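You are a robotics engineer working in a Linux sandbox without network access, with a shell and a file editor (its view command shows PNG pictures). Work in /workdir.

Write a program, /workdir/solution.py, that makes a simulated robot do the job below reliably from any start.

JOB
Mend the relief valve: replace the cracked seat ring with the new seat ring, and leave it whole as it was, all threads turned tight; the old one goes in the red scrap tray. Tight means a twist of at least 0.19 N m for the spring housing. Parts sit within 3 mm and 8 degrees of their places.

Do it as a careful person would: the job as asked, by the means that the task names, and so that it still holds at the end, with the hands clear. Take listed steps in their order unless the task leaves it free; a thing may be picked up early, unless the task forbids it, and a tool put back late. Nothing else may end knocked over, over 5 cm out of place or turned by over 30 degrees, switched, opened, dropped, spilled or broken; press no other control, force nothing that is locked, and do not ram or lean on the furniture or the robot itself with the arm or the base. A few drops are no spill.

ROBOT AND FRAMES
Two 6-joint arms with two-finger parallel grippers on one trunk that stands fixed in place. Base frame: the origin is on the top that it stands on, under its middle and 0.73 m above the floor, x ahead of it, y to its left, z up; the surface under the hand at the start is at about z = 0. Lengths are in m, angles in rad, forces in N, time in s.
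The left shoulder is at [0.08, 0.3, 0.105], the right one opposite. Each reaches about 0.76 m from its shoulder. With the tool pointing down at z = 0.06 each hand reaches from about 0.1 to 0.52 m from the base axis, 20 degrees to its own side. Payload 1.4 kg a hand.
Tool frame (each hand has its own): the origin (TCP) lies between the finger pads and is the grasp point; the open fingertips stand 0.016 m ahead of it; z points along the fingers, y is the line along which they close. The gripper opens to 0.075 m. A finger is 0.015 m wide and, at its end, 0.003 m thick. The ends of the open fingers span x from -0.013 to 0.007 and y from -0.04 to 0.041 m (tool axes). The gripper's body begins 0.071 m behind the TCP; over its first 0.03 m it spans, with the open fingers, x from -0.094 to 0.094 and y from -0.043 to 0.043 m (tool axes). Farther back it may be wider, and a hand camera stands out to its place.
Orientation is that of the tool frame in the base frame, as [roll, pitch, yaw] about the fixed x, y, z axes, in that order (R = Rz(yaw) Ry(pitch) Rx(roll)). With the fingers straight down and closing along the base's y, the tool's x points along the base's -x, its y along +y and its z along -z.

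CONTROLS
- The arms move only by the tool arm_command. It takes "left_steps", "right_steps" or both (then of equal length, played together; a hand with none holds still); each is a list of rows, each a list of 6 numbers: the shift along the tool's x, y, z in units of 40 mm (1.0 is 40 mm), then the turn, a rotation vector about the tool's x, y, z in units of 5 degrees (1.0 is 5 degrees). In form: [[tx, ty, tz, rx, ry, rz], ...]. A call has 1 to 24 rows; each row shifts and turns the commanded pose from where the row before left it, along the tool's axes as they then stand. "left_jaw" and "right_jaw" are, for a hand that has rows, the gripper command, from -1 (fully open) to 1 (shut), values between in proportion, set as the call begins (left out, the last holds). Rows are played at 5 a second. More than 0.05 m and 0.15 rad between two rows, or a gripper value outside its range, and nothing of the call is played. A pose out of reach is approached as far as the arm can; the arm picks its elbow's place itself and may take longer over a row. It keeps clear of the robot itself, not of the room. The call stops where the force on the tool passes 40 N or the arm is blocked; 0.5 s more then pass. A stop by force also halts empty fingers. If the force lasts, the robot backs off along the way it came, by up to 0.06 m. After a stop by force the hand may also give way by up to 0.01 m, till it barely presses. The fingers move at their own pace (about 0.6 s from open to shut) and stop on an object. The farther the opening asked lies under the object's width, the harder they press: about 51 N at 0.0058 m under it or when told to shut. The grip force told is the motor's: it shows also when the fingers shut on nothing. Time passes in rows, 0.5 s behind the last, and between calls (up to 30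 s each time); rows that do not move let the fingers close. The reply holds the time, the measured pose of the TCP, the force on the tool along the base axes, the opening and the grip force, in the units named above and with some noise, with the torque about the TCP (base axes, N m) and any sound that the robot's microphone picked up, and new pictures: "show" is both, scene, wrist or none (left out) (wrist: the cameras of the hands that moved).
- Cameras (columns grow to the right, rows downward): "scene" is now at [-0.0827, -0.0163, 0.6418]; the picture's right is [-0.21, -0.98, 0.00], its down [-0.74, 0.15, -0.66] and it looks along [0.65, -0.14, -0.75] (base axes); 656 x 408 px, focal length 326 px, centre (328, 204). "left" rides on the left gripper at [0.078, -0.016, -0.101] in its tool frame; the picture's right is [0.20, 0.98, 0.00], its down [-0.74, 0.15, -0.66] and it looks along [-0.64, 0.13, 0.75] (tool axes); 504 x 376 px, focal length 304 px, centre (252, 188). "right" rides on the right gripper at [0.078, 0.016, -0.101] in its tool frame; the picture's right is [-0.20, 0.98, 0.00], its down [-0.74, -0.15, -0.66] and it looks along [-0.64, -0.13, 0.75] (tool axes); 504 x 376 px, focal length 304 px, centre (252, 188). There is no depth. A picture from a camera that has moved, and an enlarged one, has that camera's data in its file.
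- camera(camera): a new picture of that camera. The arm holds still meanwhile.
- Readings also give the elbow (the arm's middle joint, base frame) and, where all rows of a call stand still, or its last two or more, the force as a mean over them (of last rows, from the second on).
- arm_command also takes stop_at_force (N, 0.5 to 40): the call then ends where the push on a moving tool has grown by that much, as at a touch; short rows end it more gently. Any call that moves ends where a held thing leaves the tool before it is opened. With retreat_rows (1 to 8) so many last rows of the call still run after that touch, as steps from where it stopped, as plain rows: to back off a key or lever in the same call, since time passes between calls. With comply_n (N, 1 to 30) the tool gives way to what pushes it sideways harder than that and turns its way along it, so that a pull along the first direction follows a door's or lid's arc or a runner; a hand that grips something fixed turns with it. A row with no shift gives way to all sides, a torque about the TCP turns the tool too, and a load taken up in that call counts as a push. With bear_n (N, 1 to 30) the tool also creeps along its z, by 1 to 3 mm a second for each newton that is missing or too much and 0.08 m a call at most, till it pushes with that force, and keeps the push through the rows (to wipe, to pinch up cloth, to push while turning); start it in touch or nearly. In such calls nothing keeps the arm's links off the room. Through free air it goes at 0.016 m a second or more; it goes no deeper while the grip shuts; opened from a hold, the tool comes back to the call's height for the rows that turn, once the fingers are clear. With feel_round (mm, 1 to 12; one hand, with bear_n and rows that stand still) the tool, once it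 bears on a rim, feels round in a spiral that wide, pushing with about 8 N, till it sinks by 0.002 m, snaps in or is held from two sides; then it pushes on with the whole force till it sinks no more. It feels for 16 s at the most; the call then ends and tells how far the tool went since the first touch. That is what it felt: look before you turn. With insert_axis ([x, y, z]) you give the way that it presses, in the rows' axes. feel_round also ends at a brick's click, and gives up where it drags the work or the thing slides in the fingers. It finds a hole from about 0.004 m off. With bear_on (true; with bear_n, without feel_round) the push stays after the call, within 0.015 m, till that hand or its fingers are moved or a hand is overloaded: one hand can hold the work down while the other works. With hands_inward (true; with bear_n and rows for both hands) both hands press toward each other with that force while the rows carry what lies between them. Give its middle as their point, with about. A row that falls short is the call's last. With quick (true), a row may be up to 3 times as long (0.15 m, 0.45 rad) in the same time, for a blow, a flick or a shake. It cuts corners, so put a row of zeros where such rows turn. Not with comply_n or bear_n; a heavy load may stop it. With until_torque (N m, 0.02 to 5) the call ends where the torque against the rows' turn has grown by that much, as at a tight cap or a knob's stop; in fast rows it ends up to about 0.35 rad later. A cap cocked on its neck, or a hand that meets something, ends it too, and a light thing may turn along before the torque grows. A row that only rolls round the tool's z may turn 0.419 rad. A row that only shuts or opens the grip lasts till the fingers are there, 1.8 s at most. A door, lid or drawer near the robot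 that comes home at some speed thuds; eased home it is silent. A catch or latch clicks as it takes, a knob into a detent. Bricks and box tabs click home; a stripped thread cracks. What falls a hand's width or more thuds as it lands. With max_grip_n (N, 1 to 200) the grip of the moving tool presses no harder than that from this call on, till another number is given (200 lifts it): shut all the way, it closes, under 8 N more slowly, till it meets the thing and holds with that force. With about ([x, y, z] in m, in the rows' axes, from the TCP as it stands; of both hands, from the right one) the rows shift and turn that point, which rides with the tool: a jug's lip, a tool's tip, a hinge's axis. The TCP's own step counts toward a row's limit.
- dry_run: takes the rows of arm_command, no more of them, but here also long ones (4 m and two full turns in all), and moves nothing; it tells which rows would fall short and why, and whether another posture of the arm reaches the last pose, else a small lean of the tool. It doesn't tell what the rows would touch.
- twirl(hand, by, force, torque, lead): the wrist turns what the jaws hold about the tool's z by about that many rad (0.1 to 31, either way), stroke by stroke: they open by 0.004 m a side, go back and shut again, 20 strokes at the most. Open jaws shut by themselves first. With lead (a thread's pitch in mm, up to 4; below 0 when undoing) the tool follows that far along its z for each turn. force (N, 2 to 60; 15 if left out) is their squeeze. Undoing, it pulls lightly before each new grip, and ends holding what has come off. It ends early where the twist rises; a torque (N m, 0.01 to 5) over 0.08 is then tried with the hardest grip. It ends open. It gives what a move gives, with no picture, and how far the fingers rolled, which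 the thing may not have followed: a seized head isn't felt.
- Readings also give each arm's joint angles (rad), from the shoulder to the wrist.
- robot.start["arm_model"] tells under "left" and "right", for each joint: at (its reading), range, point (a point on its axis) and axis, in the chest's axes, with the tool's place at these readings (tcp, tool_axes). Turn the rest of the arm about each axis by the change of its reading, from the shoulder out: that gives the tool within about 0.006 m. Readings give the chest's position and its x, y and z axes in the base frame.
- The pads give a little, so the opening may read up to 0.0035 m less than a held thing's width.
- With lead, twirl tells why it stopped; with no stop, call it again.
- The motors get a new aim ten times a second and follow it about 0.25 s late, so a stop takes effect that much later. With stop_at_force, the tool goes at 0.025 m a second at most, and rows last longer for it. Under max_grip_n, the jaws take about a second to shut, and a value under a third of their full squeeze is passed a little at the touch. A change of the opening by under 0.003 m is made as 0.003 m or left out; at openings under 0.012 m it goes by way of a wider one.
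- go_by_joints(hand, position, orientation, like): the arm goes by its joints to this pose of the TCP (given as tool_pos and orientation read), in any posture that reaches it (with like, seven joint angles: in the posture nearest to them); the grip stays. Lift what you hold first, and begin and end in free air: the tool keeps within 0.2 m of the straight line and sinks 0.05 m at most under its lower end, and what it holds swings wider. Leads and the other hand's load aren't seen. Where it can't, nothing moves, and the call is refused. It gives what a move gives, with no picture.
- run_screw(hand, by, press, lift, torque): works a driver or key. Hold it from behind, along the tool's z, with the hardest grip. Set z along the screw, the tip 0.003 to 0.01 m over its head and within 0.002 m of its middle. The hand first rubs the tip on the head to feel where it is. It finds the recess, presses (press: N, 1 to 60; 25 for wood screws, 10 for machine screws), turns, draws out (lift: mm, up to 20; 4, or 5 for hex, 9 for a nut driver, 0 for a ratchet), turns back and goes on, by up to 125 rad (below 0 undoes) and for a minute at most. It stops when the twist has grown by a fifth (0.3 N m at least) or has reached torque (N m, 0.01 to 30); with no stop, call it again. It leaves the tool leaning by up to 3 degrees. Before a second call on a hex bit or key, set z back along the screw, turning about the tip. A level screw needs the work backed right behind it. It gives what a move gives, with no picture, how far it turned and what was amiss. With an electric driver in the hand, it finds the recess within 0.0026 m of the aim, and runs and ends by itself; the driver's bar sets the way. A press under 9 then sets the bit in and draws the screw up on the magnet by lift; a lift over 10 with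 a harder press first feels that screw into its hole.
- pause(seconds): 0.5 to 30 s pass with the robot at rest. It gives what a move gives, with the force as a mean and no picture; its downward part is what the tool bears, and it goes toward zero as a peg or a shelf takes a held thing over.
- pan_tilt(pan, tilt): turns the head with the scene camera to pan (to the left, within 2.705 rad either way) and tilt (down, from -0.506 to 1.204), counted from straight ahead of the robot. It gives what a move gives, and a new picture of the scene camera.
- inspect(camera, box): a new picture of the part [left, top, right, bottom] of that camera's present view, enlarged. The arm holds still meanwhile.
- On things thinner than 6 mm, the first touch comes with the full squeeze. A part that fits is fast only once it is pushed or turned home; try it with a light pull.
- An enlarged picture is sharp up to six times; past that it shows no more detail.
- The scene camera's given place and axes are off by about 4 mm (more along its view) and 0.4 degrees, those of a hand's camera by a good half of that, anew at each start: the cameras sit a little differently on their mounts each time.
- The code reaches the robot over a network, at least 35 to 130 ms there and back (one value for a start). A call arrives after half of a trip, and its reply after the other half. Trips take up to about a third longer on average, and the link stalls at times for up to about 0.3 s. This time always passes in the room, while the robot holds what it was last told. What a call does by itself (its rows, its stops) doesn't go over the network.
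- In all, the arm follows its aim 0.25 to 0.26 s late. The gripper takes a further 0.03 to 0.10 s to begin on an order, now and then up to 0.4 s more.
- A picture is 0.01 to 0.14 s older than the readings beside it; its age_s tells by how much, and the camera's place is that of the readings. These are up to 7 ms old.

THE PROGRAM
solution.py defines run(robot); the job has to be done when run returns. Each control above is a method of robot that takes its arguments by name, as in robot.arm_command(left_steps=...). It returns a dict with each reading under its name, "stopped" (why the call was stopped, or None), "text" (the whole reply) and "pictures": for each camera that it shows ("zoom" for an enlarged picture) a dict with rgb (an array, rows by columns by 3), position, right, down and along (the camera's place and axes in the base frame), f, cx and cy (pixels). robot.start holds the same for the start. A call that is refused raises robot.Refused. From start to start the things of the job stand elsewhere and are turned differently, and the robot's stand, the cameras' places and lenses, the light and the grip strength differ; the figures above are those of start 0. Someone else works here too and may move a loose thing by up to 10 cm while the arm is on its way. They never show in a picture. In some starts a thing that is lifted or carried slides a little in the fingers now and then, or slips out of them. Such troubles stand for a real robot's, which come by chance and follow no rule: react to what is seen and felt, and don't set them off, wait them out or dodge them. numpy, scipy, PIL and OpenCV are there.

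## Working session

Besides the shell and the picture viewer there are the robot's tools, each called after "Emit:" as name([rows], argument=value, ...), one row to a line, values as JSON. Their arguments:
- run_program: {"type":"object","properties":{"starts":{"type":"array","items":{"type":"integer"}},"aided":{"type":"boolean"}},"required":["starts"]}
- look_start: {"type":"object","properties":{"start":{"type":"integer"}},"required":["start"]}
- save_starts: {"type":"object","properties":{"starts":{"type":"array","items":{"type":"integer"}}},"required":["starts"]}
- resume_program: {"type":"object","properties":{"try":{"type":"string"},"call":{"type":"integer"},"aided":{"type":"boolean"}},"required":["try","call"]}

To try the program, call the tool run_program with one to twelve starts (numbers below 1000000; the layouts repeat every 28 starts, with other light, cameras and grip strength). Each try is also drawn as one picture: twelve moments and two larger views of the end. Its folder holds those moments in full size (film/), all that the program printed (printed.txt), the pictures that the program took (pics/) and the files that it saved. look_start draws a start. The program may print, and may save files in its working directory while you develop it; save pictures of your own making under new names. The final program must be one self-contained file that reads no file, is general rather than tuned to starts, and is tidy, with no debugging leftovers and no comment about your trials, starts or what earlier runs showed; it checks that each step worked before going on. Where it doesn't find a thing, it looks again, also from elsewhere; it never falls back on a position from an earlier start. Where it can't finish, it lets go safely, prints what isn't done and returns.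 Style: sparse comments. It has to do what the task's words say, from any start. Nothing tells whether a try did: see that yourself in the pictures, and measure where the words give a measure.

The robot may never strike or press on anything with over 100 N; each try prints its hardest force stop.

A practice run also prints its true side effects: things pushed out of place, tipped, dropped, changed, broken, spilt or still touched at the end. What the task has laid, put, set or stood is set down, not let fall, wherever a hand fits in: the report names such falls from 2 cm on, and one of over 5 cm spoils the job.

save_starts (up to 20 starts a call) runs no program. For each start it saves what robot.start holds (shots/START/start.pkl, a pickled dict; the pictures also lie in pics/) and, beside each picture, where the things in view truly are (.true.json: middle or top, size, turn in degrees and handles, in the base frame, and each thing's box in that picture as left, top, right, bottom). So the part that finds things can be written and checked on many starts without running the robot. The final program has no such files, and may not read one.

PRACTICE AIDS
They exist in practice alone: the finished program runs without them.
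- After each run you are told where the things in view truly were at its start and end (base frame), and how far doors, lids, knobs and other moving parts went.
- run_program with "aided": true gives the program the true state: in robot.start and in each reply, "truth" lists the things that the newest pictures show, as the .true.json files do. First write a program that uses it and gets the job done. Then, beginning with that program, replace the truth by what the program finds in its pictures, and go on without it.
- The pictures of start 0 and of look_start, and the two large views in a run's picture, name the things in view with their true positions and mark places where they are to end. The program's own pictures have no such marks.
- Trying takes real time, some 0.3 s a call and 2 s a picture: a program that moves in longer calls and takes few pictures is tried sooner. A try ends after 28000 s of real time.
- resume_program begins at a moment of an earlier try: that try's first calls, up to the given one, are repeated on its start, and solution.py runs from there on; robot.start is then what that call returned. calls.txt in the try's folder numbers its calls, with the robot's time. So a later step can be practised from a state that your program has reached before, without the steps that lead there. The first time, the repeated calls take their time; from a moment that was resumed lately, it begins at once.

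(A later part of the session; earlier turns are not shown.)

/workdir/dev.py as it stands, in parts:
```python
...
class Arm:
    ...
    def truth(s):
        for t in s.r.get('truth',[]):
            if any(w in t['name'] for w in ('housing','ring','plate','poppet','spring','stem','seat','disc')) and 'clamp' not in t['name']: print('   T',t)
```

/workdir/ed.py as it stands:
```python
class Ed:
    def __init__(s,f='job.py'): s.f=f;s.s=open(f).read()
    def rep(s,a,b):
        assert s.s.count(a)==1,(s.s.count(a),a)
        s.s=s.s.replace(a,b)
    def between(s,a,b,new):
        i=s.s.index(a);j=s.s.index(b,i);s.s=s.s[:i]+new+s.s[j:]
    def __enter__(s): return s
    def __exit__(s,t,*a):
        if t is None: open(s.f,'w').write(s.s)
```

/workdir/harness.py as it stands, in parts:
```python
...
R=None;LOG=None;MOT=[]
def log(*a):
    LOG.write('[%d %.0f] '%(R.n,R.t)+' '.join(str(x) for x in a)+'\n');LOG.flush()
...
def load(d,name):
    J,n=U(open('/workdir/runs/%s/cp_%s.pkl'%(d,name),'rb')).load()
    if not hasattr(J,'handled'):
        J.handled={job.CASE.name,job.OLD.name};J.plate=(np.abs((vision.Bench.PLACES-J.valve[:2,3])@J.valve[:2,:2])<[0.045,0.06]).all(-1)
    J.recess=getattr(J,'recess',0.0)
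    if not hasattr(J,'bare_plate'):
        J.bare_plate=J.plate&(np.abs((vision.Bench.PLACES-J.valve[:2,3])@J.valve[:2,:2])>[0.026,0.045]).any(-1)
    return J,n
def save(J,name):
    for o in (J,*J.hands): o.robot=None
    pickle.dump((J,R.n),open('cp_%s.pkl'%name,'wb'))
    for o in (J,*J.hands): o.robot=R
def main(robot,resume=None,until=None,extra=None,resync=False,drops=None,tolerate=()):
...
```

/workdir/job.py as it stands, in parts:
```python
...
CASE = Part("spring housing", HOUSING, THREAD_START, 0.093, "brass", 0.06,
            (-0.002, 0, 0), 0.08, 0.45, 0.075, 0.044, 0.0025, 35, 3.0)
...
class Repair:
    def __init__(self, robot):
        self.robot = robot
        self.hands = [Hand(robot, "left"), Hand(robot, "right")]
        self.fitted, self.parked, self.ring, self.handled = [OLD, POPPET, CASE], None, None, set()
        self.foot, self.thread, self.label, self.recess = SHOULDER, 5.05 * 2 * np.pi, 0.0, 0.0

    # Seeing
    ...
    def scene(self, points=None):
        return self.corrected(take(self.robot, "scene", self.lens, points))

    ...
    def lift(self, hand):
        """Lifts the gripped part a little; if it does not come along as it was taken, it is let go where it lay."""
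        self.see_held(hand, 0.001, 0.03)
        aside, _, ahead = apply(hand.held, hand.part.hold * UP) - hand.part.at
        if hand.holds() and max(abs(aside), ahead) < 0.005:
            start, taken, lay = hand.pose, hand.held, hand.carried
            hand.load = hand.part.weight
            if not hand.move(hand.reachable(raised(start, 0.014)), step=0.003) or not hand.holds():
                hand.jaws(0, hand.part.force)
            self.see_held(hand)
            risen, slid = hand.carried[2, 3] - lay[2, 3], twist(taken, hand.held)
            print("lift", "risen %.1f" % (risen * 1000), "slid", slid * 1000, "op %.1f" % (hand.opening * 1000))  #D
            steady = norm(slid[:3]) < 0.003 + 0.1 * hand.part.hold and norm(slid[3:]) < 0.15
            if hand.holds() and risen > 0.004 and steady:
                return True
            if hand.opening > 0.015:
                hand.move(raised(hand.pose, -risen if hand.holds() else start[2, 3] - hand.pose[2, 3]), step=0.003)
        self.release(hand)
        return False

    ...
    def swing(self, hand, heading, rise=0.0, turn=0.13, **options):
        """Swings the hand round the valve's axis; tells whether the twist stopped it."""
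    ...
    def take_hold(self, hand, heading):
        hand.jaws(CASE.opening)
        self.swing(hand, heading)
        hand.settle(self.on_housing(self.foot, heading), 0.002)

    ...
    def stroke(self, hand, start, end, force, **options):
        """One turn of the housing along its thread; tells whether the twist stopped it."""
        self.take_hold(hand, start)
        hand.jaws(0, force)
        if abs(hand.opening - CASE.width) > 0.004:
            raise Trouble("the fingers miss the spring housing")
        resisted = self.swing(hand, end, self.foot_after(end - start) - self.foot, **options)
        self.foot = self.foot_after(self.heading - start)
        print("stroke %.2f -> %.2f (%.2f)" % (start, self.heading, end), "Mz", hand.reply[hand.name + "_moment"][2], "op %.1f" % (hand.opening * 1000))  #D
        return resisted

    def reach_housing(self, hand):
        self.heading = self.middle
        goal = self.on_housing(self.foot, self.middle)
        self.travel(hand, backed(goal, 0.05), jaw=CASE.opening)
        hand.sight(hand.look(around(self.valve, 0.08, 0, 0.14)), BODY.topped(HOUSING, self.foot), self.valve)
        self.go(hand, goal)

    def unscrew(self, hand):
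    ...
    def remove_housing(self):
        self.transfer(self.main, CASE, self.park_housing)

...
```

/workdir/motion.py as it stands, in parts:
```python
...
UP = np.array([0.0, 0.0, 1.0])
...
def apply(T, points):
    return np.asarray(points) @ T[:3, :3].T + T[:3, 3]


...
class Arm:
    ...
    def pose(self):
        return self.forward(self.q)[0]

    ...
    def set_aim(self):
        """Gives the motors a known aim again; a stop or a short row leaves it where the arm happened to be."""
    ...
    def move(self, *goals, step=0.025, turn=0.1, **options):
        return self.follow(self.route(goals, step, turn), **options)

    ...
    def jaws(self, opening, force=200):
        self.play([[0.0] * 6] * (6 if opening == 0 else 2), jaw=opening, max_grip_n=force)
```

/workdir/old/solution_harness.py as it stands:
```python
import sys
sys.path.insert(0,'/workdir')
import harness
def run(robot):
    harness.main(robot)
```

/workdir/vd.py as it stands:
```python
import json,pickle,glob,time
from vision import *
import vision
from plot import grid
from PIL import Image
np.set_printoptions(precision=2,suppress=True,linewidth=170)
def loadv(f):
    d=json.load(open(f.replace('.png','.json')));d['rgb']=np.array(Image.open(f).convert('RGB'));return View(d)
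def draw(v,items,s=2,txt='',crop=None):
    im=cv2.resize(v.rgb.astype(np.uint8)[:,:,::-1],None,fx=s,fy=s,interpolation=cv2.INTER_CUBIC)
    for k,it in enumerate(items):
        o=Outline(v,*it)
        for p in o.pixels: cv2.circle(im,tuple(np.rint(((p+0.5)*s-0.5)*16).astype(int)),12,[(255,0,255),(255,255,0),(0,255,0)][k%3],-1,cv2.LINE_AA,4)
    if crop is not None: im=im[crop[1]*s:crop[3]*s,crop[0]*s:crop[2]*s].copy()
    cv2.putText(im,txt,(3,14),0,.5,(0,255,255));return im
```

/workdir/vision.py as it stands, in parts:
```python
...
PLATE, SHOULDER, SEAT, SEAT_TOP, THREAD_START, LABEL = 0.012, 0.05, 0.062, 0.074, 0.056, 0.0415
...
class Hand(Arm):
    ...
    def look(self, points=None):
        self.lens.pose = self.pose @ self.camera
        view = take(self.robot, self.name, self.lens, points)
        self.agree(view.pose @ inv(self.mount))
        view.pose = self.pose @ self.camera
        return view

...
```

View /workdir/tmp/m.png

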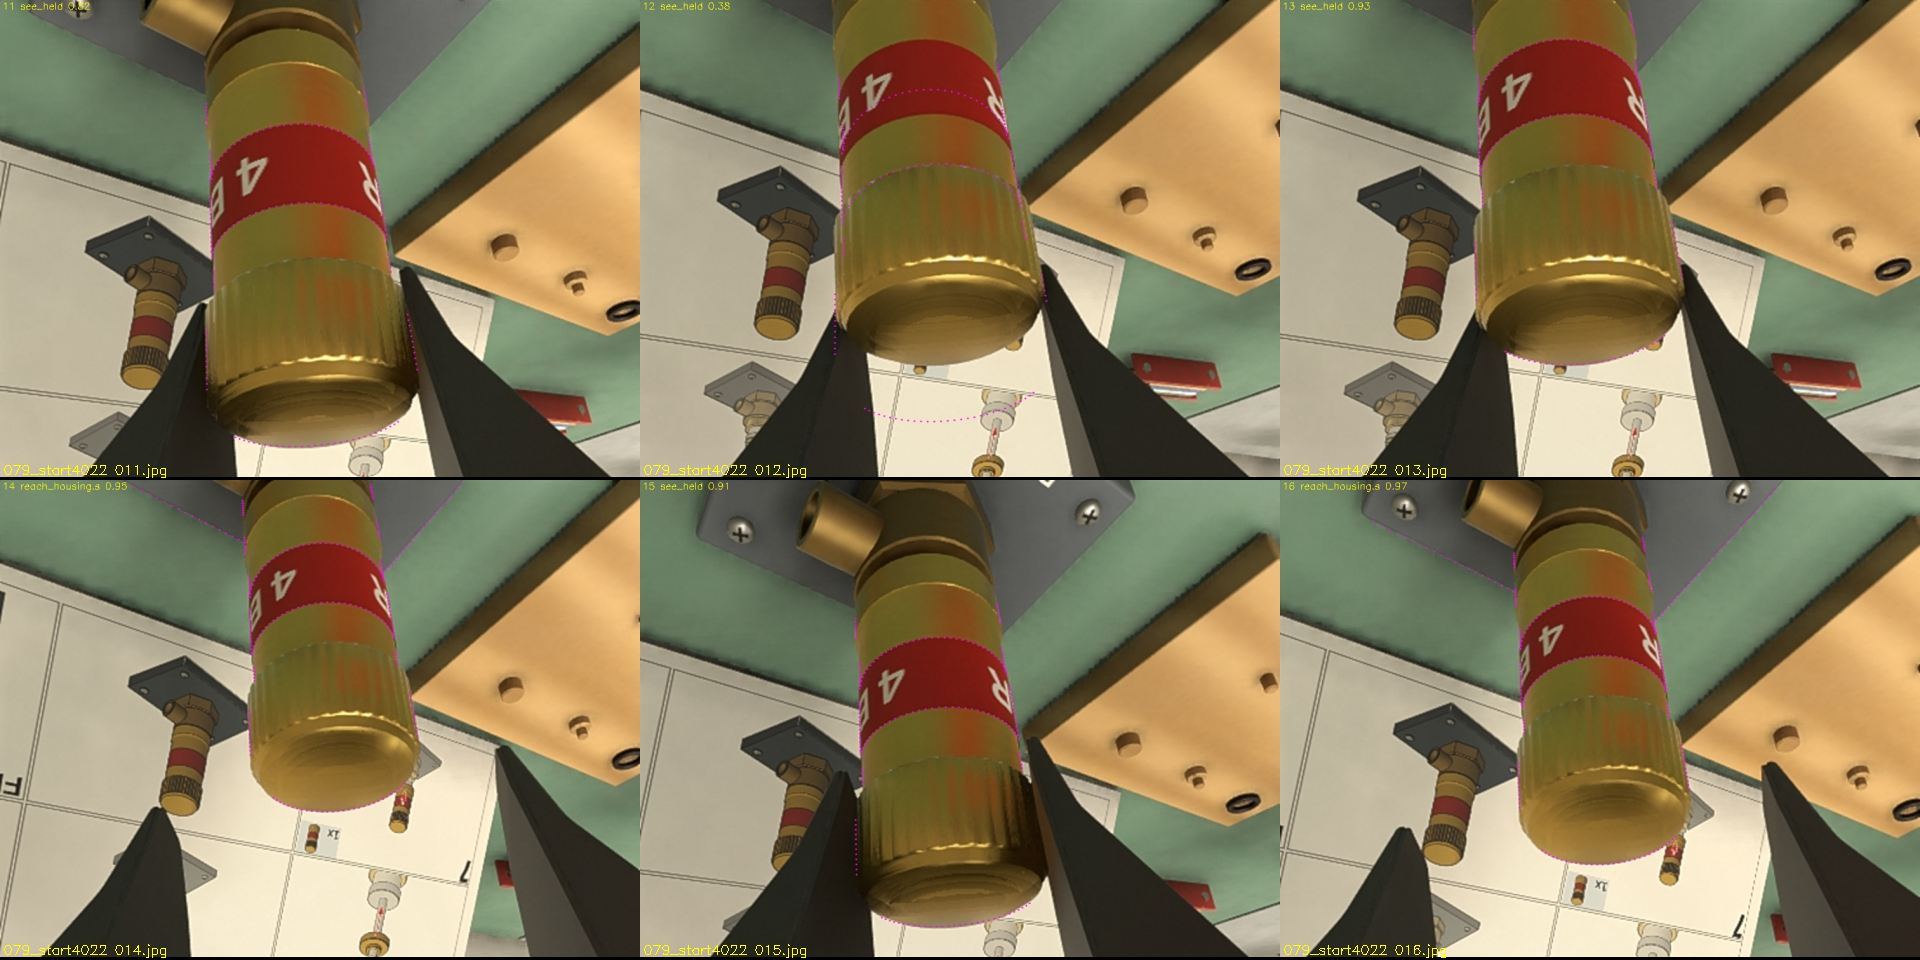

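```bash
cd /workdir && ls runs/079_start4022 runs/079_start4022/film; cat runs/079_start4022/printed.txt | head; python - <<'E'
import pickle,numpy as np
np.set_printoptions(precision=3,suppress=True,linewidth=200)
M=pickle.load(open('runs/079_start4022/mot.pkl','rb'))
for m in M:
    if 68<=m['n']<=112:
        print(m['n'],m['q'],m['aims'][0]-m['q'], m['want']-m['q'])
E
```

```text
runs/079_start4022:
calls.txt
cp_failed.pkl
cp_prepare.pkl
end.jpg
film
film.png
log.txt
mot.pkl
ov
pics
printed.txt
solution.py

runs/079_start4022/film:
00_0s.png
01_9s.png
02_34s.png
03_57s.png
04_85s.png
05_113s.png
06_148s.png
07_190s.png
08_238s.png
09_280s.png
10_353s.png
11_410s.png
motion.Trouble: the spring housing cannot be got hold of
68 [0.928 0.438 1.227 1.44  2.056 1.718] [ 0.001  0.008 -0.007  0.006  0.002  0.002] [0. 0. 0. 0. 0. 0.]
69 [ 0.744  0.373  1.323  1.312  1.152 -1.298] [-0.004  0.011 -0.015  0.008 -0.002 -0.013] [-0.    -0.001 -0.005 -0.001  0.005 -0.008]
70 [ 0.745  0.377  1.316  1.315  1.153 -1.303] [-0.005  0.007 -0.008  0.005 -0.004 -0.008] [0. 0. 0. 0. 0. 0.]
71 [0.927 0.434 1.232 1.434 2.051 1.712] [ 0.003  0.012 -0.012  0.012  0.007  0.008] [-0.002 -0.001 -0.002  0.002 -0.     0.002]
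72 [0.926 0.437 1.226 1.444 2.055 1.716] [ 0.004  0.009 -0.006  0.002  0.003  0.004] [0. 0. 0. 0. 0. 0.]
73 [0.918 0.326 1.383 1.213 2.03  1.292] [-0.003 -0.016  0.016 -0.015 -0.013 -0.008] [ 0.002 -0.004  0.006 -0.006 -0.006 -0.002]
74 [0.916 0.323 1.389 1.209 2.025 1.288] [-0.    -0.014  0.01  -0.01  -0.009 -0.004] [0. 0. 0. 0. 0. 0.]
75 [0.834 0.155 1.629 0.847 1.61  0.117] [-0.002 -0.013  0.004 -0.006 -0.004 -0.006] [ 0.003 -0.001 -0.006  0.003  0.004  0.   ]
76 [0.837 0.156 1.627 0.849 1.616 0.118] [ 0.005 -0.014 -0.013  0.01   0.005 -0.001] [ 0.    -0.002 -0.004  0.001 -0.002 -0.001]
77 [0.836 0.156 1.628 0.848 1.615 0.119] [ 0.001  0.    -0.002  0.001  0.002 -0.001] [ 0.001  0.    -0.002  0.001  0.002 -0.001]
78 [0.835 0.156 1.629 0.848 1.613 0.118] [ 0.001  0.001 -0.002  0.001  0.003 -0.001] [0. 0. 0. 0. 0. 0.]
80 [0.837 0.16  1.56  0.886 1.613 0.119] [-0.003 -0.005 -0.01   0.001  0.    -0.001] [-0.003 -0.003  0.012  0.016 -0.    -0.001]
82 [0.834 0.161 1.558 0.887 1.611 0.117] [ 0.001 -0.015 -0.009 -0.027  0.002 -0.   ] [ 0.001 -0.001  0.003 -0.002  0.001 -0.   ]
83 [0.833 0.16  1.561 0.885 1.611 0.117] [ 0.001  0.001 -0.002  0.001  0.     0.001] [ 0.001  0.001 -0.002  0.001  0.     0.   ]
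84 [0.835 0.161 1.56  0.887 1.611 0.118] [-0.001 -0.    -0.002 -0.    -0.    -0.001] [0. 0. 0. 0. 0. 0.]
85 [0.837 0.108 1.466 1.035 1.611 0.119] [ 0.003 -0.014 -0.013  0.014 -0.     0.006] [-0.001 -0.003 -0.003  0.005 -0.     0.001]
86 [0.84  0.089 1.521 1.021 1.615 0.119] [ 0.003 -0.012  0.007 -0.009  0.007 -0.   ] [-0.001 -0.001 -0.003  0.001 -0.    -0.   ]
88 [0.837 0.161 1.614 0.86  1.613 0.12 ] [ 0.002  0.005  0.018 -0.018  0.002 -0.002] [ 0.002 -0.007  0.008 -0.009  0.002 -0.002]
89 [0.837 0.161 1.614 0.86  1.612 0.119] [ 0.002  0.005  0.018 -0.018  0.002 -0.001] [0. 0. 0. 0. 0. 0.]
90 [0.925 0.439 1.223 1.438 2.051 1.71 ] [ 0.007  0.007 -0.004  0.009  0.008  0.01 ] [ 0.002 -0.006  0.006  0.     0.001  0.005]
91 [0.927 0.446 1.215 1.455 2.054 1.719] [ 0.004 -0.     0.005 -0.008  0.005  0.002] [0. 0. 0. 0. 0. 0.]
92 [ 0.818  0.172  1.591  0.732  1.469 -0.129] [0. 0. 0. 0. 0. 0.] [-0.072  0.199 -0.273  0.58  -0.311 -1.176]
93 [ 0.817  0.172  1.591  0.749  1.471 -0.129] [ 0.001 -0.     0.    -0.017 -0.002  0.   ] [0. 0. 0. 0. 0. 0.]
94 [0.84  0.152 1.625 0.88  1.618 0.116] [ 0.003 -0.011  0.007 -0.038  0.005  0.007] [-0.001  0.001 -0.003 -0.029 -0.003  0.002]
95 [0.837 0.153 1.626 0.878 1.617 0.117] [-0.002  0.013 -0.013 -0.036 -0.009  0.007] [ 0.002  0.    -0.003 -0.027 -0.001  0.001]
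96 [0.84  0.153 1.618 0.88  1.617 0.119] [ 0.003 -0.    -0.005 -0.038 -0.009  0.005] [-0.002 -0.     0.005 -0.029 -0.001 -0.001]
97 [0.835 0.153 1.628 0.875 1.613 0.116] [-0.001  0.     0.004 -0.033 -0.005 -0.004] [ 0.004  0.    -0.006 -0.024  0.002  0.002]
98 [0.84  0.153 1.628 0.875 1.62  0.122] [ 0.003  0.    -0.015 -0.033  0.002  0.001] [-0.001  0.    -0.005 -0.024 -0.005 -0.004]
99 [0.84  0.154 1.625 0.892 1.621 0.122] [-0.    -0.001  0.003 -0.017 -0.     0.   ] [-0.    -0.001  0.002 -0.017 -0.     0.   ]
100 [0.841 0.153 1.626 0.894 1.614 0.124] [-0.001 -0.     0.002 -0.02   0.006 -0.002] [0. 0. 0. 0. 0. 0.]
102 [0.84  0.152 1.627 0.894 1.612 0.122] [ 0.     0.     0.    -0.001  0.003  0.001] [ 0.     0.     0.001 -0.001  0.003  0.001]
103 [0.841 0.153 1.627 0.901 1.613 0.124] [-0.001  0.     0.001 -0.008  0.001 -0.   ] [0. 0. 0. 0. 0. 0.]
104 [0.841 0.105 1.516 1.091 1.611 0.123] [ 0.006 -0.016 -0.005 -0.023  0.001  0.007] [ 0.001 -0.005  0.004 -0.032  0.001  0.002]
105 [0.84  0.094 1.515 1.067 1.623 0.12 ] [ 0.002 -0.019  0.012 -0.054  0.001 -0.006] [ 0.002 -0.007  0.003 -0.045 -0.007 -0.001]
108 [0.84  0.16  1.618 0.861 1.617 0.122] [-0.002  0.005  0.014 -0.019 -0.008 -0.008] [-0.002 -0.007  0.005 -0.009 -0.001 -0.003]
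109 [0.839 0.159 1.628 0.85  1.618 0.121] [-0.     0.006  0.005 -0.008 -0.009 -0.007] [0. 0. 0. 0. 0. 0.]
110 [0.926 0.436 1.224 1.443 2.052 1.71 ] [ 0.004  0.009 -0.004  0.004  0.008  0.012] [-0.    -0.004  0.005 -0.005  0.     0.006]
111 [0.927 0.437 1.224 1.446 2.055 1.715] [ 0.004  0.007 -0.004  0.001  0.005  0.007] [0. 0. 0. 0. 0. 0.]
112 [ 0.825  0.169  1.607  0.71   1.504 -0.061] [0. 0. 0. 0. 0. 0.] [-0.08   0.201 -0.289  0.602 -0.345 -1.242]
```

```bash
cd /workdir && cat solution_harness.py; cat > solution.py <<'E'
import sys
sys.path.insert(0,'/workdir')
import harness,job,motion,vision,numpy as np
def run(robot):
    lift0=job.Repair.lift;stroke0=job.Repair.stroke;cnt=[0]
    def tr(J,tag):
        J.scene()
        t=harness.R.truth
        harness.log(tag,[(k,v.get('middle') or v.get('top'),v.get('turn')) for k,v in t.items() if 'housing' in k])
    def lift(J,hand):
        tr(J,'before lift');ok=lift0(J,hand);tr(J,'after lift');cnt[0]+=1
        if cnt[0]>=3: raise RuntimeError('enough')
        return ok
    def stroke(J,*a,**k):
        r=stroke0(J,*a,**k)
        if cnt[0]: tr(J,'after stroke')
        return r
    job.Repair.lift=lift;job.Repair.stroke=stroke
    harness.main(robot,resume=('079_start4022','prepare'),until='remove_housing')
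E
```

```text
import sys; sys.path.insert(0,'/workdir')
import harness
def run(robot): harness.main(robot)
```

Emit:
resume_program(try="079_start4022", call=22, aided=true)

```text
start 4022: the program ran to its end; ended at 263 s after 109 calls; force stops 0; side effects: none; picture: runs/080_start4022/film.png
truly, at the start (base frame, m): new seat ring middle [0.363, -0.134, 0.006], turned -76.0 degrees; spring housing middle [0.33, -0.02, 0.097], turned -90.0 degrees; scrap top [0.175, -0.02, 0.004], turned 104.0 degrees; small parts board middle [0.34, 0.2, 0.015], turned -90.0 degrees; hex key set middle [0.54, 0.4, 0.014], turned -80.0 degrees; spring clamp middle [0.369, 0.5, 0.012], turned -20.0 degrees; ear defenders middle [0.42, -0.51, 0.041], turned -78.0 degrees; relief valve leaflet middle [0.531, -0.001, 0.133], turned -88.0 degrees; red scrap tray middle [0.175, -0.02, 0.018], turned 104.0 degrees; air silencer middle [0.35, 0.705, 0.044], turned -90.0 degrees; wheel valve middle [0.261, 0.713, 0.045], turned -98.0 degrees
truly, at the end (base frame, m): new seat ring middle [0.363, -0.134, 0.006], turned -76.0 degrees; spring housing middle [0.33, -0.02, 0.103], turned -66.0 degrees; scrap top [0.175, -0.02, 0.004], turned 104.0 degrees; red scrap tray middle [0.175, -0.02, 0.018], turned 104.0 degrees; small parts board middle [0.34, 0.2, 0.015], turned -90.0 degrees; spring clamp middle [0.369, 0.5, 0.012], turned -20.0 degrees; relief valve leaflet middle [0.531, -0.001, 0.133], turned -88.0 degrees; hex key set middle [0.54, 0.4, 0.014], turned -80.0 degrees
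RuntimeError: enough
```

```bash
cd /workdir && cat runs/080_start4022/log.txt; ls shots | head -3; ls runs/080_start4022/pics | tail -5
```

```text
[22 0] == remove_housing
[24 29]   fit001 reach_housing.s sup 0.96 [ 0.1  1.   0.5  3.9 -0.6 -1.3]
[29 42] stroke -0.70 -> 2.15 (2.15) Mz -0.07 op 43.7
[33 56] stroke -0.70 -> 2.16 (2.15) Mz -0.05 op 44.6
[37 71] stroke -0.70 -> 2.15 (2.15) Mz -0.09 op 43.7
[41 85] stroke -0.70 -> 2.15 (2.15) Mz -0.05 op 44.6
[45 99] stroke -0.70 -> 2.15 (2.15) Mz -0.12 op 44.3
[49 113] stroke -0.70 -> 2.15 (2.15) Mz -0.07 op 44.0
[53 127] stroke -0.70 -> 2.15 (2.15) Mz -0.09 op 44.6
[57 142] stroke -0.70 -> 2.16 (2.15) Mz -0.09 op 43.2
[61 156] stroke -0.70 -> 2.15 (2.15) Mz -0.1 op 44.8
[65 170] stroke -0.70 -> 2.15 (2.15) Mz -0.02 op 43.5
[69 184] stroke -0.70 -> 2.15 (2.15) Mz -0.1 op 44.6
[73 194] stroke -0.70 -> -0.32 (-0.32) Mz -0.09 op 44.0
[78 202] before lift [('spring housing', None, None)]
[79 202]   fit002 see_held sup 0.81 [-0.3 -0.9  0.6  3.5 -8.  -0. ]
[79 202] held [30.72  0.21 69.61] axis [-0.42  0.   -0.91] op 44.6
[81 204]   fit003 see_held sup 0.41 [ -3.   -4.2  -3.7  23.4 -33.   -0.6]
[81 204]   fit004 see_held sup 0.92 [ -6.3  -7.1 -10.  -24.3  23.7  -0. ]
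[81 204] held [46.97  0.49 81.04] axis [-0.45  0.   -0.89] op 44.0
[81 204] lift risen -0.1 slid [16.25  0.29 11.43 -0.67 33.55  0.14] op 44.0
[86 209] after lift [('spring housing', None, None)]
[88 209]   fit005 reach_housing.s sup 0.95 [ 0.9 -0.9  0.6  0.6 -1.4 -2.4]
[93 221]   STOP arm_command stopped in row 13 (right hand): the held thing left the tool; the commanded pose is now the measured one
[93 221] stroke -0.70 -> 0.96 (2.15) Mz 0.0 op 4.6
[94 221] after stroke [('spring housing', None, None)]
[103 231] before lift [('spring housing', None, None)]
[104 231]   fit006 see_held sup 0.86 [ 0.2 -1.3 -0.   2.8 -5.7 -0.1]
[104 231] held [20.98 -0.58 74.34] axis [-0.39  0.01 -0.92] op 44.3
[108 235] after lift [('spring housing', None, None)]
[111 237]   fit007 reach_housing.s sup 0.95 [-1.4  0.7 -0.6 -1.4  1.1  3.6]
[116 249]   STOP arm_command stopped in row 14 (right hand): the held thing left the tool; the commanded pose is now the measured one
[116 249] stroke -0.70 -> 1.03 (2.15) Mz 0.01 op 0.0
[117 249] after stroke [('spring housing', None, None)]
[126 259] before lift [('spring housing', None, None)]
[127 259]   fit008 see_held sup 0.87 [ 0.3 -1.3  0.6  5.9 -6.6 -0.1]
[127 259] held [15.61 -0.45 74.57] axis [-0.38  0.01 -0.93] op 44.0
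[131 262] after lift [('spring housing', None, None)]
[131 262] Traceback (most recent call last):
  File "/workdir/harness.py", line 109, in main
    try: getattr(J,st)()
         ~~~~~~~~~~~~~^^
  File "/workdir/job.py", line 866, in remove_housing
    self.transfer(self.main, CASE, self.park_housing)
    ~~~~~~~~~~~~~^^^^^^^^^^^^^^^^^^^^^^^^^^^^^^^^^^^^
  File "/workdir/job.py", line 554, in transfer
    self.fetch(hand, part)
    ~~~~~~~~~~^^^^^^^^^^^^
  File "/workdir/job.py", line 527, in fetch
    elif self.unscrew(hand) if part is CASE else self.take_from_valve(hand, part):
         ~~~~~~~~~~~~^^^^^^
  File "/workdir/job.py", line 677, in unscrew
    if self.lift(hand):
       ~~~~~~~~~^^^^^^
  File "solution.py", line 12, in lift
    if cnt[0]>=3: raise RuntimeError('enough')
                  ^^^^^^^^^^^^^^^^^^^^^^^^^^^^
RuntimeError: enough

[131 262] left offsets [ 27.47  -6.39  -4.64 -25.67  14.78 -10.63] shift [-4.06 -2.04 -0.38]
[131 262] right offsets [ -6.56   0.6   18.33  45.64 -30.23 -90.02] shift [13.06 -1.69  0.64]
[131 262] end
0
1
10
155_scene.png
156_zoom.json
156_zoom.png
160_scene.json
160_scene.png
```

```bash
cd /workdir && grep -H "lift risen" runs/*/log.txt | awk '{ if ($5+0 < 6) print }' | cut -c1-170 | tail -50; cat NOTES* 2>/dev/null | head -60
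```

```text
runs/034_start0/log.txt:[220 322] lift risen 5.5 slid [ 0.03 -0.05 -0.17  0.01 -6.45  0.01] op 27.0
runs/038_start57/log.txt:[228 334] lift risen 0.7 slid [16.2   0.1  10.38  0.88 24.13  1.32] op 43.2
runs/038_start89/log.txt:[109 222] lift risen 1.6 slid [ 10.07   0.    10.69 -12.17  65.9    8.35] op 26.8
runs/040_start4/log.txt:[106 226] lift risen -0.1 slid [ 9.28  0.21  9.34 -6.67 24.9   4.16] op 26.8
runs/041_start10/log.txt:[126 242] lift risen 0.5 slid [  3.24   0.16  13.14   1.13 -16.98  -1.41] op 0.0
runs/076_start3517/log.txt:[286 410] lift risen 2.1 slid [ 9.94 -0.27 13.41  3.45 17.87 -1.6 ] op 43.2
runs/076_start3520/log.txt:[143 280] lift risen 0.5 slid [  2.31   0.1   14.05  -0.3  -20.38  -0.44] op 0.0
runs/076_start3526/log.txt:[140 279] lift risen 4.1 slid [   4.69    0.03    9.92    5.33 -301.93   -0.17] op 0.0
runs/079_start4022/log.txt:[81 204] lift risen 0.0 slid [15.43 -0.11 11.95  2.98 30.67 -2.16] op 44.0
runs/080_start4022/log.txt:[81 204] lift risen -0.1 slid [16.25  0.29 11.43 -0.67 33.55  0.14] op 44.0
```

```bash
cd /workdir && for r in 038_start57:228 076_start3517:286 038_start89:109; do d=${r%:*}; n=${r#*:}; echo == $d; grep -n -A22 "^\[$n .* lift risen" runs/$d/log.txt | cut -c1-170; done
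```

```text
== 038_start57
127:[228 334] lift risen 0.7 slid [16.2   0.1  10.38  0.88 24.13  1.32] op 43.2
128-[236 343]   fit059 find sup 0.97 [0.6 0.7 1.  0.  0.  0. ]
129-[238 345] choose [0.34 0.05 0.  ] swing 0.00 lean 0.45 merit 3.0
130-[241 350]   fit060 close_in sup 0.91 [ 0.5 -1.6  0.8  0.   0.   0. ]
131-[243 352]   fit061 close_in sup 0.86 [-0.3  0.5 -0.7  0.   0.   0. ]
132-[245 353]   fit062 close_in sup 0.84 [-0.   0.3 -0.2  0.   0.   0. ]
133-[248 357]   fit063 see_held sup 0.84 [ 0.2 -0.7  0.4 -7.7 -4.  -0. ]
134-[248 357] held [31.74 -0.22 71.58] axis [-0.42  0.   -0.91] op 43.3
135-[250 359]   fit064 see_held sup 0.90 [-0.3 -0.3  0.3 -1.6 -1.7 -0. ]
136-[250 359] held [31.67 -0.19 71.58] axis [-0.42  0.   -0.91] op 43.3
137-[250 359] lift risen 10.9 slid [-0.07  0.03 -0.   -1.2  -1.85  0.43] op 43.3
138-[252 361]   fit065 see_held sup 0.85 [-0.3 -0.4  0.6 -5.3 -3.5 -0. ]
139-[252 361] held [31.56 -0.24 71.14] axis [-0.42  0.   -0.91] op 43.3
140-[254 363]   fit066 see_held sup 0.84 [ 0.2 -0.3 -0.5 -2.1  0.2 -0. ]
141-[254 363] held [31.34 -0.19 71.7 ] axis [-0.42  0.   -0.91] op 43.3
142-[254 363] choose [0.33 0.18 0.  ] swing 0.00 lean 0.55 merit 3.0
143-[257 368]   fit067 watch_housing.s sup 0.95 [-0.5  0.3 -1.6 -2.3  0.1  2. ]
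144-[257 368]   fit068 watch_housing sup 0.96 [-0.7  1.4 -0.4  1.3  6.1  0. ]
145-[257 368] housing at [ -1.3    2.19 159.5 ] [-3.96  2.17]
146-[259 369]   fit069 watch_housing.s sup 0.95 [ 0.1  0.2 -0.1 -0.  -0.4  0.3]
147-[259 369]   fit070 watch_housing sup 0.98 [ 0.5  1.2 -0.2  0.2  7.5 -0. ]
148-[259 369] housing at [ -1.63   1.92 138.46] [-39.48  20.23]
149-[259 369] miss [ 0.16  1.15 -1.54]
== 076_start3517
162:[286 410] lift risen 2.1 slid [ 9.94 -0.27 13.41  3.45 17.87 -1.6 ] op 43.2
163-[295 420]   fit078 find sup 0.99 [1.2 1.2 0.6 0.  0.  0. ]
164-[297 422] choose [0.38 0.05 0.  ] swing 0.20 lean 0.45 merit 3.0
165-[300 427]   fit079 close_in sup 0.95 [ 1.5 -1.3  1.1  0.   0.   0. ]
166-[302 429]   fit080 close_in sup 0.96 [-0.2  0.9 -1.4  0.   0.   0. ]
167-[304 430]   fit081 close_in sup 0.85 [-0.8  0.  -0.1  0.   0.   0. ]
168-[307 434]   fit082 see_held sup 0.91 [  0.2  -1.    1.4  -9.  -13.5  -0. ]
169-[307 434] held [30.54 -0.62 71.68] axis [-0.42  0.   -0.91] op 43.2
170-[309 436]   fit083 see_held sup 0.91 [-0.1 -0.1  0.4 -2.3 -2.1 -0. ]
171-[309 436] held [30.43 -0.7  71.61] axis [-0.42  0.   -0.91] op 43.2
172-[309 436] lift risen 10.9 slid [-0.11 -0.08 -0.07  0.7  -3.13 -1.06] op 43.2
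173-[311 438]   fit084 see_held sup 0.87 [-0.  -0.   0.3 -1.5 -1.2 -0. ]
174-[311 438] held [30.38 -0.76 71.64] axis [-0.41  0.01 -0.91] op 43.2
175-[313 440]   fit085 see_held sup 0.83 [-0.1 -0.1  0.2  1.4  0.   0. ]
176-[313 440] held [30.41 -0.64 71.59] axis [-0.41  0.   -0.91] op 43.2
177-[314 440] label 8
178-[317 442]   fit086 see_held sup 0.86 [ 0.2  0.1  0.3  0.3 -0.3  0. ]
179-[317 442] held [30.45 -0.72 71.44] axis [-0.41  0.01 -0.91] op 43.2
180-[318 442] label now 0
181-[318 442] choose [0.33 0.19 0.  ] swing 0.00 lean 0.60 merit 2.9
182-[321 446]   fit087 watch_housing.s sup 0.81 [ 2.3 -1.6 -1.7 -4.3 -0.7 -3.3]
183-[322 446]   fit088 watch_housing sup 0.99 [-2.4 -0.2 -1.   4.1 13.6  0.1]
184-[322 446] housing at [ -1.72  -3.36 160.16] [-5.05  6.2 ]
== 038_start89
56:[109 222] lift risen 1.6 slid [ 10.07   0.    10.69 -12.17  65.9    8.35] op 26.8
57-[114 227] choose [ 0.33 -0.01  0.07] swing 0.00 lean 0.60 merit 3.0
58-[118 230]   fit022 sight_boss.s sup 0.91 [ 1.1  1.2 -0.5  1.8  0.3  3.5]
59-[120 231]   fit023 sight_boss.s sup 0.91 [-1.1 -1.1  0.2 -1.4  1.  -1.2]
60-[130 241]   fit024 sight_boss.s sup 0.92 [-0.2 -0.4  0.3  0.  -0.9 -1.5]
61-[131 241]   fit025 see_held sup 0.86 [ 0.4  0.3  0.5 -8.5 -5.  -0.1]
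62-[131 241] held [-1.35 -0.35  7.31] axis [-0.55  0.01 -0.83] op 27.1
63-[133 243]   fit026 see_held sup 0.90 [-0.1  0.6  0.   4.8  5.9  0. ]
64-[133 243] held [-1.12 -0.51  6.86] axis [-0.56  0.01 -0.83] op 27.1
65-[133 243] lift risen 10.2 slid [ 0.23 -0.16 -0.45  2.76  6.54 -0.4 ] op 27.1
66-[136 249] == scrap_old_ring
67-[139 252] choose [ 0.33 -0.01  0.06] swing 0.00 lean 0.30 merit 3.0
68-[142 256]   fit027 sight_boss.s sup 0.93 [ 0.1 -0.1  1.  -1.9  0.2  0.2]
69-[144 258]   fit028 sight_boss.s sup 0.94 [-0.3  0.7  0.1 -1.5  1.6 -1. ]
70-[148 263]   fit029 sight_boss.s sup 0.98 [ 0.3 -0.3  0.  -0.2  0.4 -1.4]
71-[149 263]   fit030 see_held sup 0.88 [ 0.5  0.2 -0.1  7.6 -6.2  0. ]
72-[149 263] held [ 1.51  0.06 18.84] axis [-0.28 -0.   -0.96] op 23.8
73-[151 265]   fit031 see_held sup 0.83 [ 0.6  0.8 -0.2  5.7 -7.5 -0. ]
74-[151 265] held [ 1.07  0.01 19.4 ] axis [-0.27 -0.   -0.96] op 23.8
75-[151 265] lift risen 10.7 slid [-0.44 -0.05  0.56  1.05 -8.84  0.1 ] op 23.8
76-[151 265] choose [ 0.32 -0.22  0.  ] swing 0.00 lean 0.30 merit 1.5
77-[163 278] in tray True
78-[163 278] == fit_new_ring
```

```bash
cd /workdir && cat > solution.py <<'E'
import sys
sys.path.insert(0,'/workdir')
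import harness,job,motion,vision,numpy as np
def run(robot):
    lift0=job.Repair.lift;un0=job.Repair.unscrew;cnt=[0]
    def tr(J,tag):
        J.scene()
        t=harness.R.truth
        harness.log(tag,[v for k,v in t.items() if 'housing' in k])
    def lift(J,hand):
        tr(J,'before lift');ok=lift0(J,hand);tr(J,'after lift');cnt[0]+=1
        if cnt[0]==1: harness.save(J,'lift1')
        if cnt[0]>=4: raise RuntimeError('enough')
        return ok
    def un(J,hand):
        ok=un0(J,hand);J.thread=0;return ok
    job.Repair.lift=lift;job.Repair.unscrew=un
    harness.main(robot,resume=('079_start4022','prepare'),until='remove_housing')
E
```

```text
(no output)
```

Emit:
resume_program(try="079_start4022", call=22, aided=true)

```text
start 4022: the program ran to its end; ended at 224 s after 76 calls; force stops 0; side effects: none; picture: runs/081_start4022/film.png
truly, at the start (base frame, m): new seat ring middle [0.363, -0.134, 0.006], turned -76.0 degrees; spring housing middle [0.33, -0.02, 0.097], turned -90.0 degrees; scrap top [0.175, -0.02, 0.004], turned 104.0 degrees; small parts board middle [0.34, 0.2, 0.015], turned -90.0 degrees; hex key set middle [0.54, 0.4, 0.014], turned -80.0 degrees; spring clamp middle [0.369, 0.5, 0.012], turned -20.0 degrees; ear defenders middle [0.42, -0.51, 0.041], turned -78.0 degrees; relief valve leaflet middle [0.531, -0.001, 0.133], turned -88.0 degrees; red scrap tray middle [0.175, -0.02, 0.018], turned 104.0 degrees; air silencer middle [0.35, 0.705, 0.044], turned -90.0 degrees; wheel valve middle [0.261, 0.713, 0.045], turned -98.0 degrees
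truly, at the end (base frame, m): new seat ring middle [0.363, -0.134, 0.006], turned -76.0 degrees; valve spring middle [0.33, -0.02, 0.105], turned -90.0 degrees; spring button middle [0.33, -0.02, 0.128], turned -90.0 degrees; spring housing middle [0.332, -0.255, 0.047], turned -104.0 degrees; scrap top [0.175, -0.02, 0.004], turned 104.0 degrees; small parts board middle [0.34, 0.2, 0.015], turned -90.0 degrees; ear defenders middle [0.42, -0.51, 0.041], turned -78.0 degrees; spring clamp middle [0.369, 0.5, 0.012], turned -20.0 degrees; hex key set middle [0.54, 0.4, 0.014], turned -80.0 degrees; relief valve leaflet middle [0.531, -0.001, 0.133], turned -88.0 degrees; red scrap tray middle [0.175, -0.02, 0.018], turned 104.0 degrees
```

```bash
cd /workdir && tail -n +15 runs/081_start4022/log.txt | cut -c1-330
```

```text
[78 203] before lift [{'name': 'spring housing', 'centre': [0.33, -0.02, 0.103], 'size': [0.045, 0.045, 0.093], 'yaw': -70.0, 'tilt': 0, 'foot_top_z': [0.056, 0.149]}]
[79 203]   fit002 see_held sup 0.81 [-0.1 -0.5  1.   3.9 -7.  -0. ]
[79 203] held [31.26  0.27 69.06] axis [-0.42 -0.   -0.91] op 44.6
[81 204]   fit003 see_held sup 0.82 [ 0.1 -0.4 -0.2  0.4 -0.5  0. ]
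[81 204] held [31.34  0.27 68.78] axis [-0.42  0.   -0.91] op 44.6
[81 204] lift risen 12.0 slid [ 0.08  0.01 -0.28  0.2  -0.44 -0.64] op 44.6
[82 204] after lift [{'name': 'spring housing', 'centre': [0.331, -0.019, 0.114], 'size': [0.045, 0.045, 0.093], 'yaw': -70.0, 'tilt': 0, 'foot_top_z': [0.067, 0.16]}]
[86 209]   fit004 see_held sup 0.80 [ 0.5 -0.6 -0.4 -1.1  3.5 -0. ]
[86 209] held [31.41  0.36 68.92] axis [-0.43 -0.   -0.9 ] op 44.6
[86 209] choose [ 0.33 -0.26  0.  ] swing 0.00 lean 0.44 merit 3.0
[86 209] choose [0.13 0.11 0.  ] swing 0.20 lean 0.44 merit 3.0
[86 209] choose [ 0.38 -0.26  0.  ] swing 0.00 lean 0.44 merit 3.0
[86 209] choose [0.09 0.1  0.  ] swing 0.40 lean 0.44 merit 1.2
[86 209] choose [ 0.34 -0.3   0.  ] swing 0.00 lean 0.44 merit 3.0
[86 209] choose [ 0.41 -0.29  0.  ] swing 0.00 lean 0.44 merit 3.0
[90 214]   fit005 see_held sup 0.91 [ 0.  -0.6 -0.9 -5.7  1.9  0. ]
[90 214] held [31.86  0.09 69.41] axis [-0.43  0.   -0.9 ] op 44.3
[96 221]   fit006 park_housing sup 0.94 [ 0.1  0.6 -1.4  0.   0.   0. ]
[98 224] left offsets [ 27.47  -6.39  -4.64 -25.67  14.78 -10.63] shift [-4.06 -2.04 -0.38]
[98 224] right offsets [ -5.95  -0.67  18.86  46.45 -29.82 -90.24] shift [12.89 -1.57  0.65]
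[98 224] end
```

```bash
cd /workdir && cat > solution.py <<'E'
import sys
sys.path.insert(0,'/workdir')
import harness,job,motion,vision,numpy as np
def extra(J,R,log):
    h=J.main
    def tr(tag):
        J.scene();log(tag,[(v['centre'],v['yaw'],v['tilt']) for k,v in R.truth.items() if 'housing' in k])
    log('pose',(h.pose[:3,3]-J.valve[:3,3])*1e3,'op',h.opening)
    J.foot=vision.THREAD_START;J.thread=0
    h.set_aim()
    for k in range(3):
        tr('before')
        ok=J.unscrew(h);J.thread=0
        tr('after %s'%ok)
        if ok: break
def run(robot):
    harness.main(robot,resume=('079_start4022','prepare'),until='',extra=extra,resync=('right',))
E
```

```text
(no output)
```

Emit:
resume_program(try="079_start4022", call=85, aided=true)

```text
start 4022: the program ran to its end; ended at 219 s after 13 calls; force stops 0; side effects: rf bonnet is still touched; picture: runs/082_start4022/film.png
truly, at the start (base frame, m): new seat ring middle [0.363, -0.134, 0.006], turned -76.0 degrees; spring housing middle [0.33, -0.02, 0.097], turned -90.0 degrees; scrap top [0.175, -0.02, 0.004], turned 104.0 degrees; small parts board middle [0.34, 0.2, 0.015], turned -90.0 degrees; hex key set middle [0.54, 0.4, 0.014], turned -80.0 degrees; spring clamp middle [0.369, 0.5, 0.012], turned -20.0 degrees; ear defenders middle [0.42, -0.51, 0.041], turned -78.0 degrees; relief valve leaflet middle [0.531, -0.001, 0.133], turned -88.0 degrees; red scrap tray middle [0.175, -0.02, 0.018], turned 104.0 degrees; air silencer middle [0.35, 0.705, 0.044], turned -90.0 degrees; wheel valve middle [0.261, 0.713, 0.045], turned -98.0 degrees
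truly, at the end (base frame, m): spring housing middle [0.331, -0.019, 0.114], turned -70.0 degrees; scrap top [0.175, -0.02, 0.004], turned 104.0 degrees; relief valve leaflet middle [0.531, -0.001, 0.133], turned -88.0 degrees; red scrap tray middle [0.175, -0.02, 0.018], turned 104.0 degrees; small parts board middle [0.34, 0.2, 0.015], turned -90.0 degrees; spring clamp middle [0.369, 0.5, 0.012], turned -20.0 degrees; hex key set middle [0.54, 0.4, 0.014], turned -80.0 degrees
```

```bash
cd /workdir && d=$(ls -d runs/*_start4022 | tail -1); echo $d; cut -c1-250 $d/log.txt
```

```text
runs/082_start4022
[22 0] pose [-11.68 -10.52 188.99] op 0.0751
[24 209] before [([0.33, -0.02, 0.103], -70.0, 0)]
[26 210]   fit001 reach_housing.s sup 0.96 [ 0.5  0.2  0.9  2.2 -2.4 -0.7]
[32 217]   fit002 see_held sup 0.83 [-0.1 -1.   0.4  5.1 -4.9 -0. ]
[32 217] held [31.56 -0.09 69.72] axis [-0.42  0.   -0.91] op 44.6
[34 219]   fit003 see_held sup 0.82 [ 0.2 -0.2 -0.   2.6 -4.1 -0. ]
[34 219] held [31.36 -0.11 69.6 ] axis [-0.42  0.01 -0.91] op 44.6
[34 219] lift risen 12.2 slid [-0.19 -0.02 -0.12  1.51 -4.47  0.14] op 44.6
[35 219] after True [([0.331, -0.019, 0.114], -70.0, 0)]
[35 219] left offsets [ 27.47  -6.39  -4.64 -25.67  14.78 -10.63] shift [-4.06 -2.04 -0.38]
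[35 219] right offsets [ -4.07   2.89  16.8   45.27 -31.03 -87.56] shift [12.88 -2.38  0.49]
[35 219] end
```

```bash
cd /workdir && cat > solution.py <<'E'
import sys
sys.path.insert(0,'/workdir')
import harness,job,motion,vision,numpy as np,cv2
def extra(J,R,log):
    h=J.main
    def tr(tag):
        J.scene();log(tag,(h.pose[:3,3]-J.valve[:3,3])*1e3,'op %.1f'%(h.opening*1e3),h.reply['right_grip_force'],h.reply['right_moment'],[(v['centre'],v['yaw'],v['tilt']) for k,v in R.truth.items() if 'housing' in k])
    J.foot=vision.THREAD_START;J.thread=0
    h.set_aim()
    J.reach_housing(h)
    low,high=J.sweep
    J.take_hold(h,low);h.jaws(0,35);tr('gripped')
    for i,a in enumerate(np.linspace(low,high,8)[1:]):
        J.swing(h,a);tr('%.2f'%J.heading)
        cv2.imwrite('s%d.jpg'%i,h.look().rgb[:,:,::-1].astype(np.uint8))
        if h.opening<0.03: break
def run(robot):
    harness.main(robot,resume=('079_start4022','prepare'),until='',extra=extra,resync=('right',))
E
```

```text
(no output)
```

Emit:
resume_program(try="079_start4022", call=85, aided=true)

```text
start 4022: the program ran to its end; ended at 229 s after 22 calls; force stops 0; side effects: none; picture: runs/083_start4022/film.png
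truly, at the start (base frame, m): new seat ring middle [0.363, -0.134, 0.006], turned -76.0 degrees; spring housing middle [0.33, -0.02, 0.097], turned -90.0 degrees; scrap top [0.175, -0.02, 0.004], turned 104.0 degrees; small parts board middle [0.34, 0.2, 0.015], turned -90.0 degrees; hex key set middle [0.54, 0.4, 0.014], turned -80.0 degrees; spring clamp middle [0.369, 0.5, 0.012], turned -20.0 degrees; ear defenders middle [0.42, -0.51, 0.041], turned -78.0 degrees; relief valve leaflet middle [0.531, -0.001, 0.133], turned -88.0 degrees; red scrap tray middle [0.175, -0.02, 0.018], turned 104.0 degrees; air silencer middle [0.35, 0.705, 0.044], turned -90.0 degrees; wheel valve middle [0.261, 0.713, 0.045], turned -98.0 degrees
truly, at the end (base frame, m): new seat ring middle [0.363, -0.134, 0.006], turned -76.0 degrees; spring housing middle [0.33, -0.02, 0.103], turned -68.0 degrees; scrap top [0.175, -0.02, 0.004], turned 104.0 degrees; relief valve leaflet middle [0.531, -0.001, 0.133], turned -88.0 degrees; small parts board middle [0.34, 0.2, 0.015], turned -90.0 degrees; red scrap tray middle [0.175, -0.02, 0.018], turned 104.0 degrees; spring clamp middle [0.369, 0.5, 0.012], turned -20.0 degrees; hex key set middle [0.54, 0.4, 0.014], turned -80.0 degrees; air silencer middle [0.35, 0.705, 0.044], turned -90.0 degrees
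```

```bash
cd /workdir && d=$(ls -d runs/*_start4022 | tail -1); echo $d; cut -c1-250 $d/log.txt
```

```text
runs/083_start4022
[25 210]   fit001 reach_housing.s sup 0.95 [-0.2  1.1  1.   2.4 -2.5  1.2]
[32 220] gripped [ -2.19   1.12 134.61] op 44.8 34.3 [-0.14, 0.09, -0.08] [([0.33, -0.02, 0.103], -70.0, 0)]
[34 222] -0.36 [  0.44  -0.62 134.14] op 43.5 31.0 [-0.32, 0.05, -0.74] [([0.33, -0.02, 0.103], -67.0, 0)]
[37 224] 0.07 [  7.86   1.62 134.37] op 43.2 32.8 [-0.35, -0.01, -0.49] [([0.33, -0.02, 0.103], -68.0, 0)]
[40 226] 0.48 [ 14.09   9.31 134.98] op 39.7 32.2 [-0.31, -0.07, -0.4] [([0.33, -0.02, 0.103], -68.0, 0)]
[42 228]   STOP arm_command stopped in row 4 (right hand): the held thing left the tool; the commanded pose is now the measured one
[43 228] 0.93 [ 21.57  28.08 146.13] op 0.0 43.7 [0.05, -0.09, -0.04] [([0.33, -0.02, 0.103], -68.0, 0)]
[44 228] left offsets [ 27.47  -6.39  -4.64 -25.67  14.78 -10.63] shift [-4.06 -2.04 -0.38]
[44 228] right offsets [ -8.28   2.75  17.17  45.21 -31.95 -89.74] shift [12.52 -2.1   0.49]
[44 228] end
```

```bash
cd /workdir && python - <<'E'
from ed import Ed
with Ed('job.py') as e:
    e.rep('''        self.foot, self.thread, self.label, self.recess = SHOULDER, 5.05 * 2 * np.pi, 0.0, 0.0
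''','''        self.foot, self.thread, self.held_back = SHOULDER, 5.05 * 2 * np.pi, False
        self.label, self.recess = 0.0, 0.0
''')
    e.rep('''        aside, _, ahead = apply(hand.held, hand.part.hold * UP) - hand.part.at
''','''        aside, _, ahead = apply(hand.held, hand.part.hold * UP) - hand.part.at
        self.held_back = False
''')
    e.rep('''                return True
            if hand.opening > 0.015:
                hand.move(''','''                return True
            self.held_back = hand.pose[2, 3] - start[2, 3] < 0.008
            print("hand rose", (hand.pose[2, 3] - start[2, 3]) * 1000)  #D
            if hand.opening > 0.015:
                hand.move(''')
    e.rep('''        if self.lift(hand):
            return True
        self.thread = high - low if self.foot <= THREAD_START else 0.0
        return False
''','''        lifted = self.lift(hand)
        self.thread = high - low if self.held_back and self.foot <= THREAD_START else 0.0
        return lifted
''')
    e.rep('''        print("stroke %.2f -> %.2f (%.2f)"''','''        if hand.opening < CASE.width - 0.01:
            hand.jaws(CASE.opening)
            self.reach_housing(hand)
        print("stroke %.2f -> %.2f (%.2f)"''')
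E
cat > solution.py <<'E'
import sys
sys.path.insert(0,'/workdir')
import harness,job,motion,vision,numpy as np,cv2
def extra(J,R,log):
    J.thread=3.3*2*np.pi
    J.remove_housing()
def run(robot):
    harness.main(robot,resume=('079_start4022','prepare'),until='',extra=extra)
E
```

```text
(no output)
```

Emit:
resume_program(try="079_start4022", call=22)

```text
start 4022: the program ran to its end; ended at 224 s after 96 calls; force stops 0; side effects: none; picture: runs/084_start4022/film.png
truly, at the start (base frame, m): new seat ring middle [0.363, -0.134, 0.006], turned -76.0 degrees; spring housing middle [0.33, -0.02, 0.097], turned -90.0 degrees; scrap top [0.175, -0.02, 0.004], turned 104.0 degrees; small parts board middle [0.34, 0.2, 0.015], turned -90.0 degrees; hex key set middle [0.54, 0.4, 0.014], turned -80.0 degrees; spring clamp middle [0.369, 0.5, 0.012], turned -20.0 degrees; ear defenders middle [0.42, -0.51, 0.041], turned -78.0 degrees; relief valve leaflet middle [0.531, -0.001, 0.133], turned -88.0 degrees; red scrap tray middle [0.175, -0.02, 0.018], turned 104.0 degrees; air silencer middle [0.35, 0.705, 0.044], turned -90.0 degrees; wheel valve middle [0.261, 0.713, 0.045], turned -98.0 degrees
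truly, at the end (base frame, m): new seat ring middle [0.363, -0.134, 0.006], turned -76.0 degrees; valve spring middle [0.33, -0.02, 0.105], turned -90.0 degrees; spring button middle [0.33, -0.02, 0.128], turned -90.0 degrees; spring housing middle [0.332, -0.257, 0.047], turned -53.0 degrees; scrap top [0.175, -0.02, 0.004], turned 104.0 degrees; small parts board middle [0.34, 0.2, 0.015], turned -90.0 degrees; ear defenders middle [0.42, -0.51, 0.041], turned -78.0 degrees; spring clamp middle [0.369, 0.5, 0.012], turned -20.0 degrees; hex key set middle [0.54, 0.4, 0.014], turned -80.0 degrees; relief valve leaflet middle [0.531, -0.001, 0.133], turned -88.0 degrees; red scrap tray middle [0.175, -0.02, 0.018], turned 104.0 degrees
```

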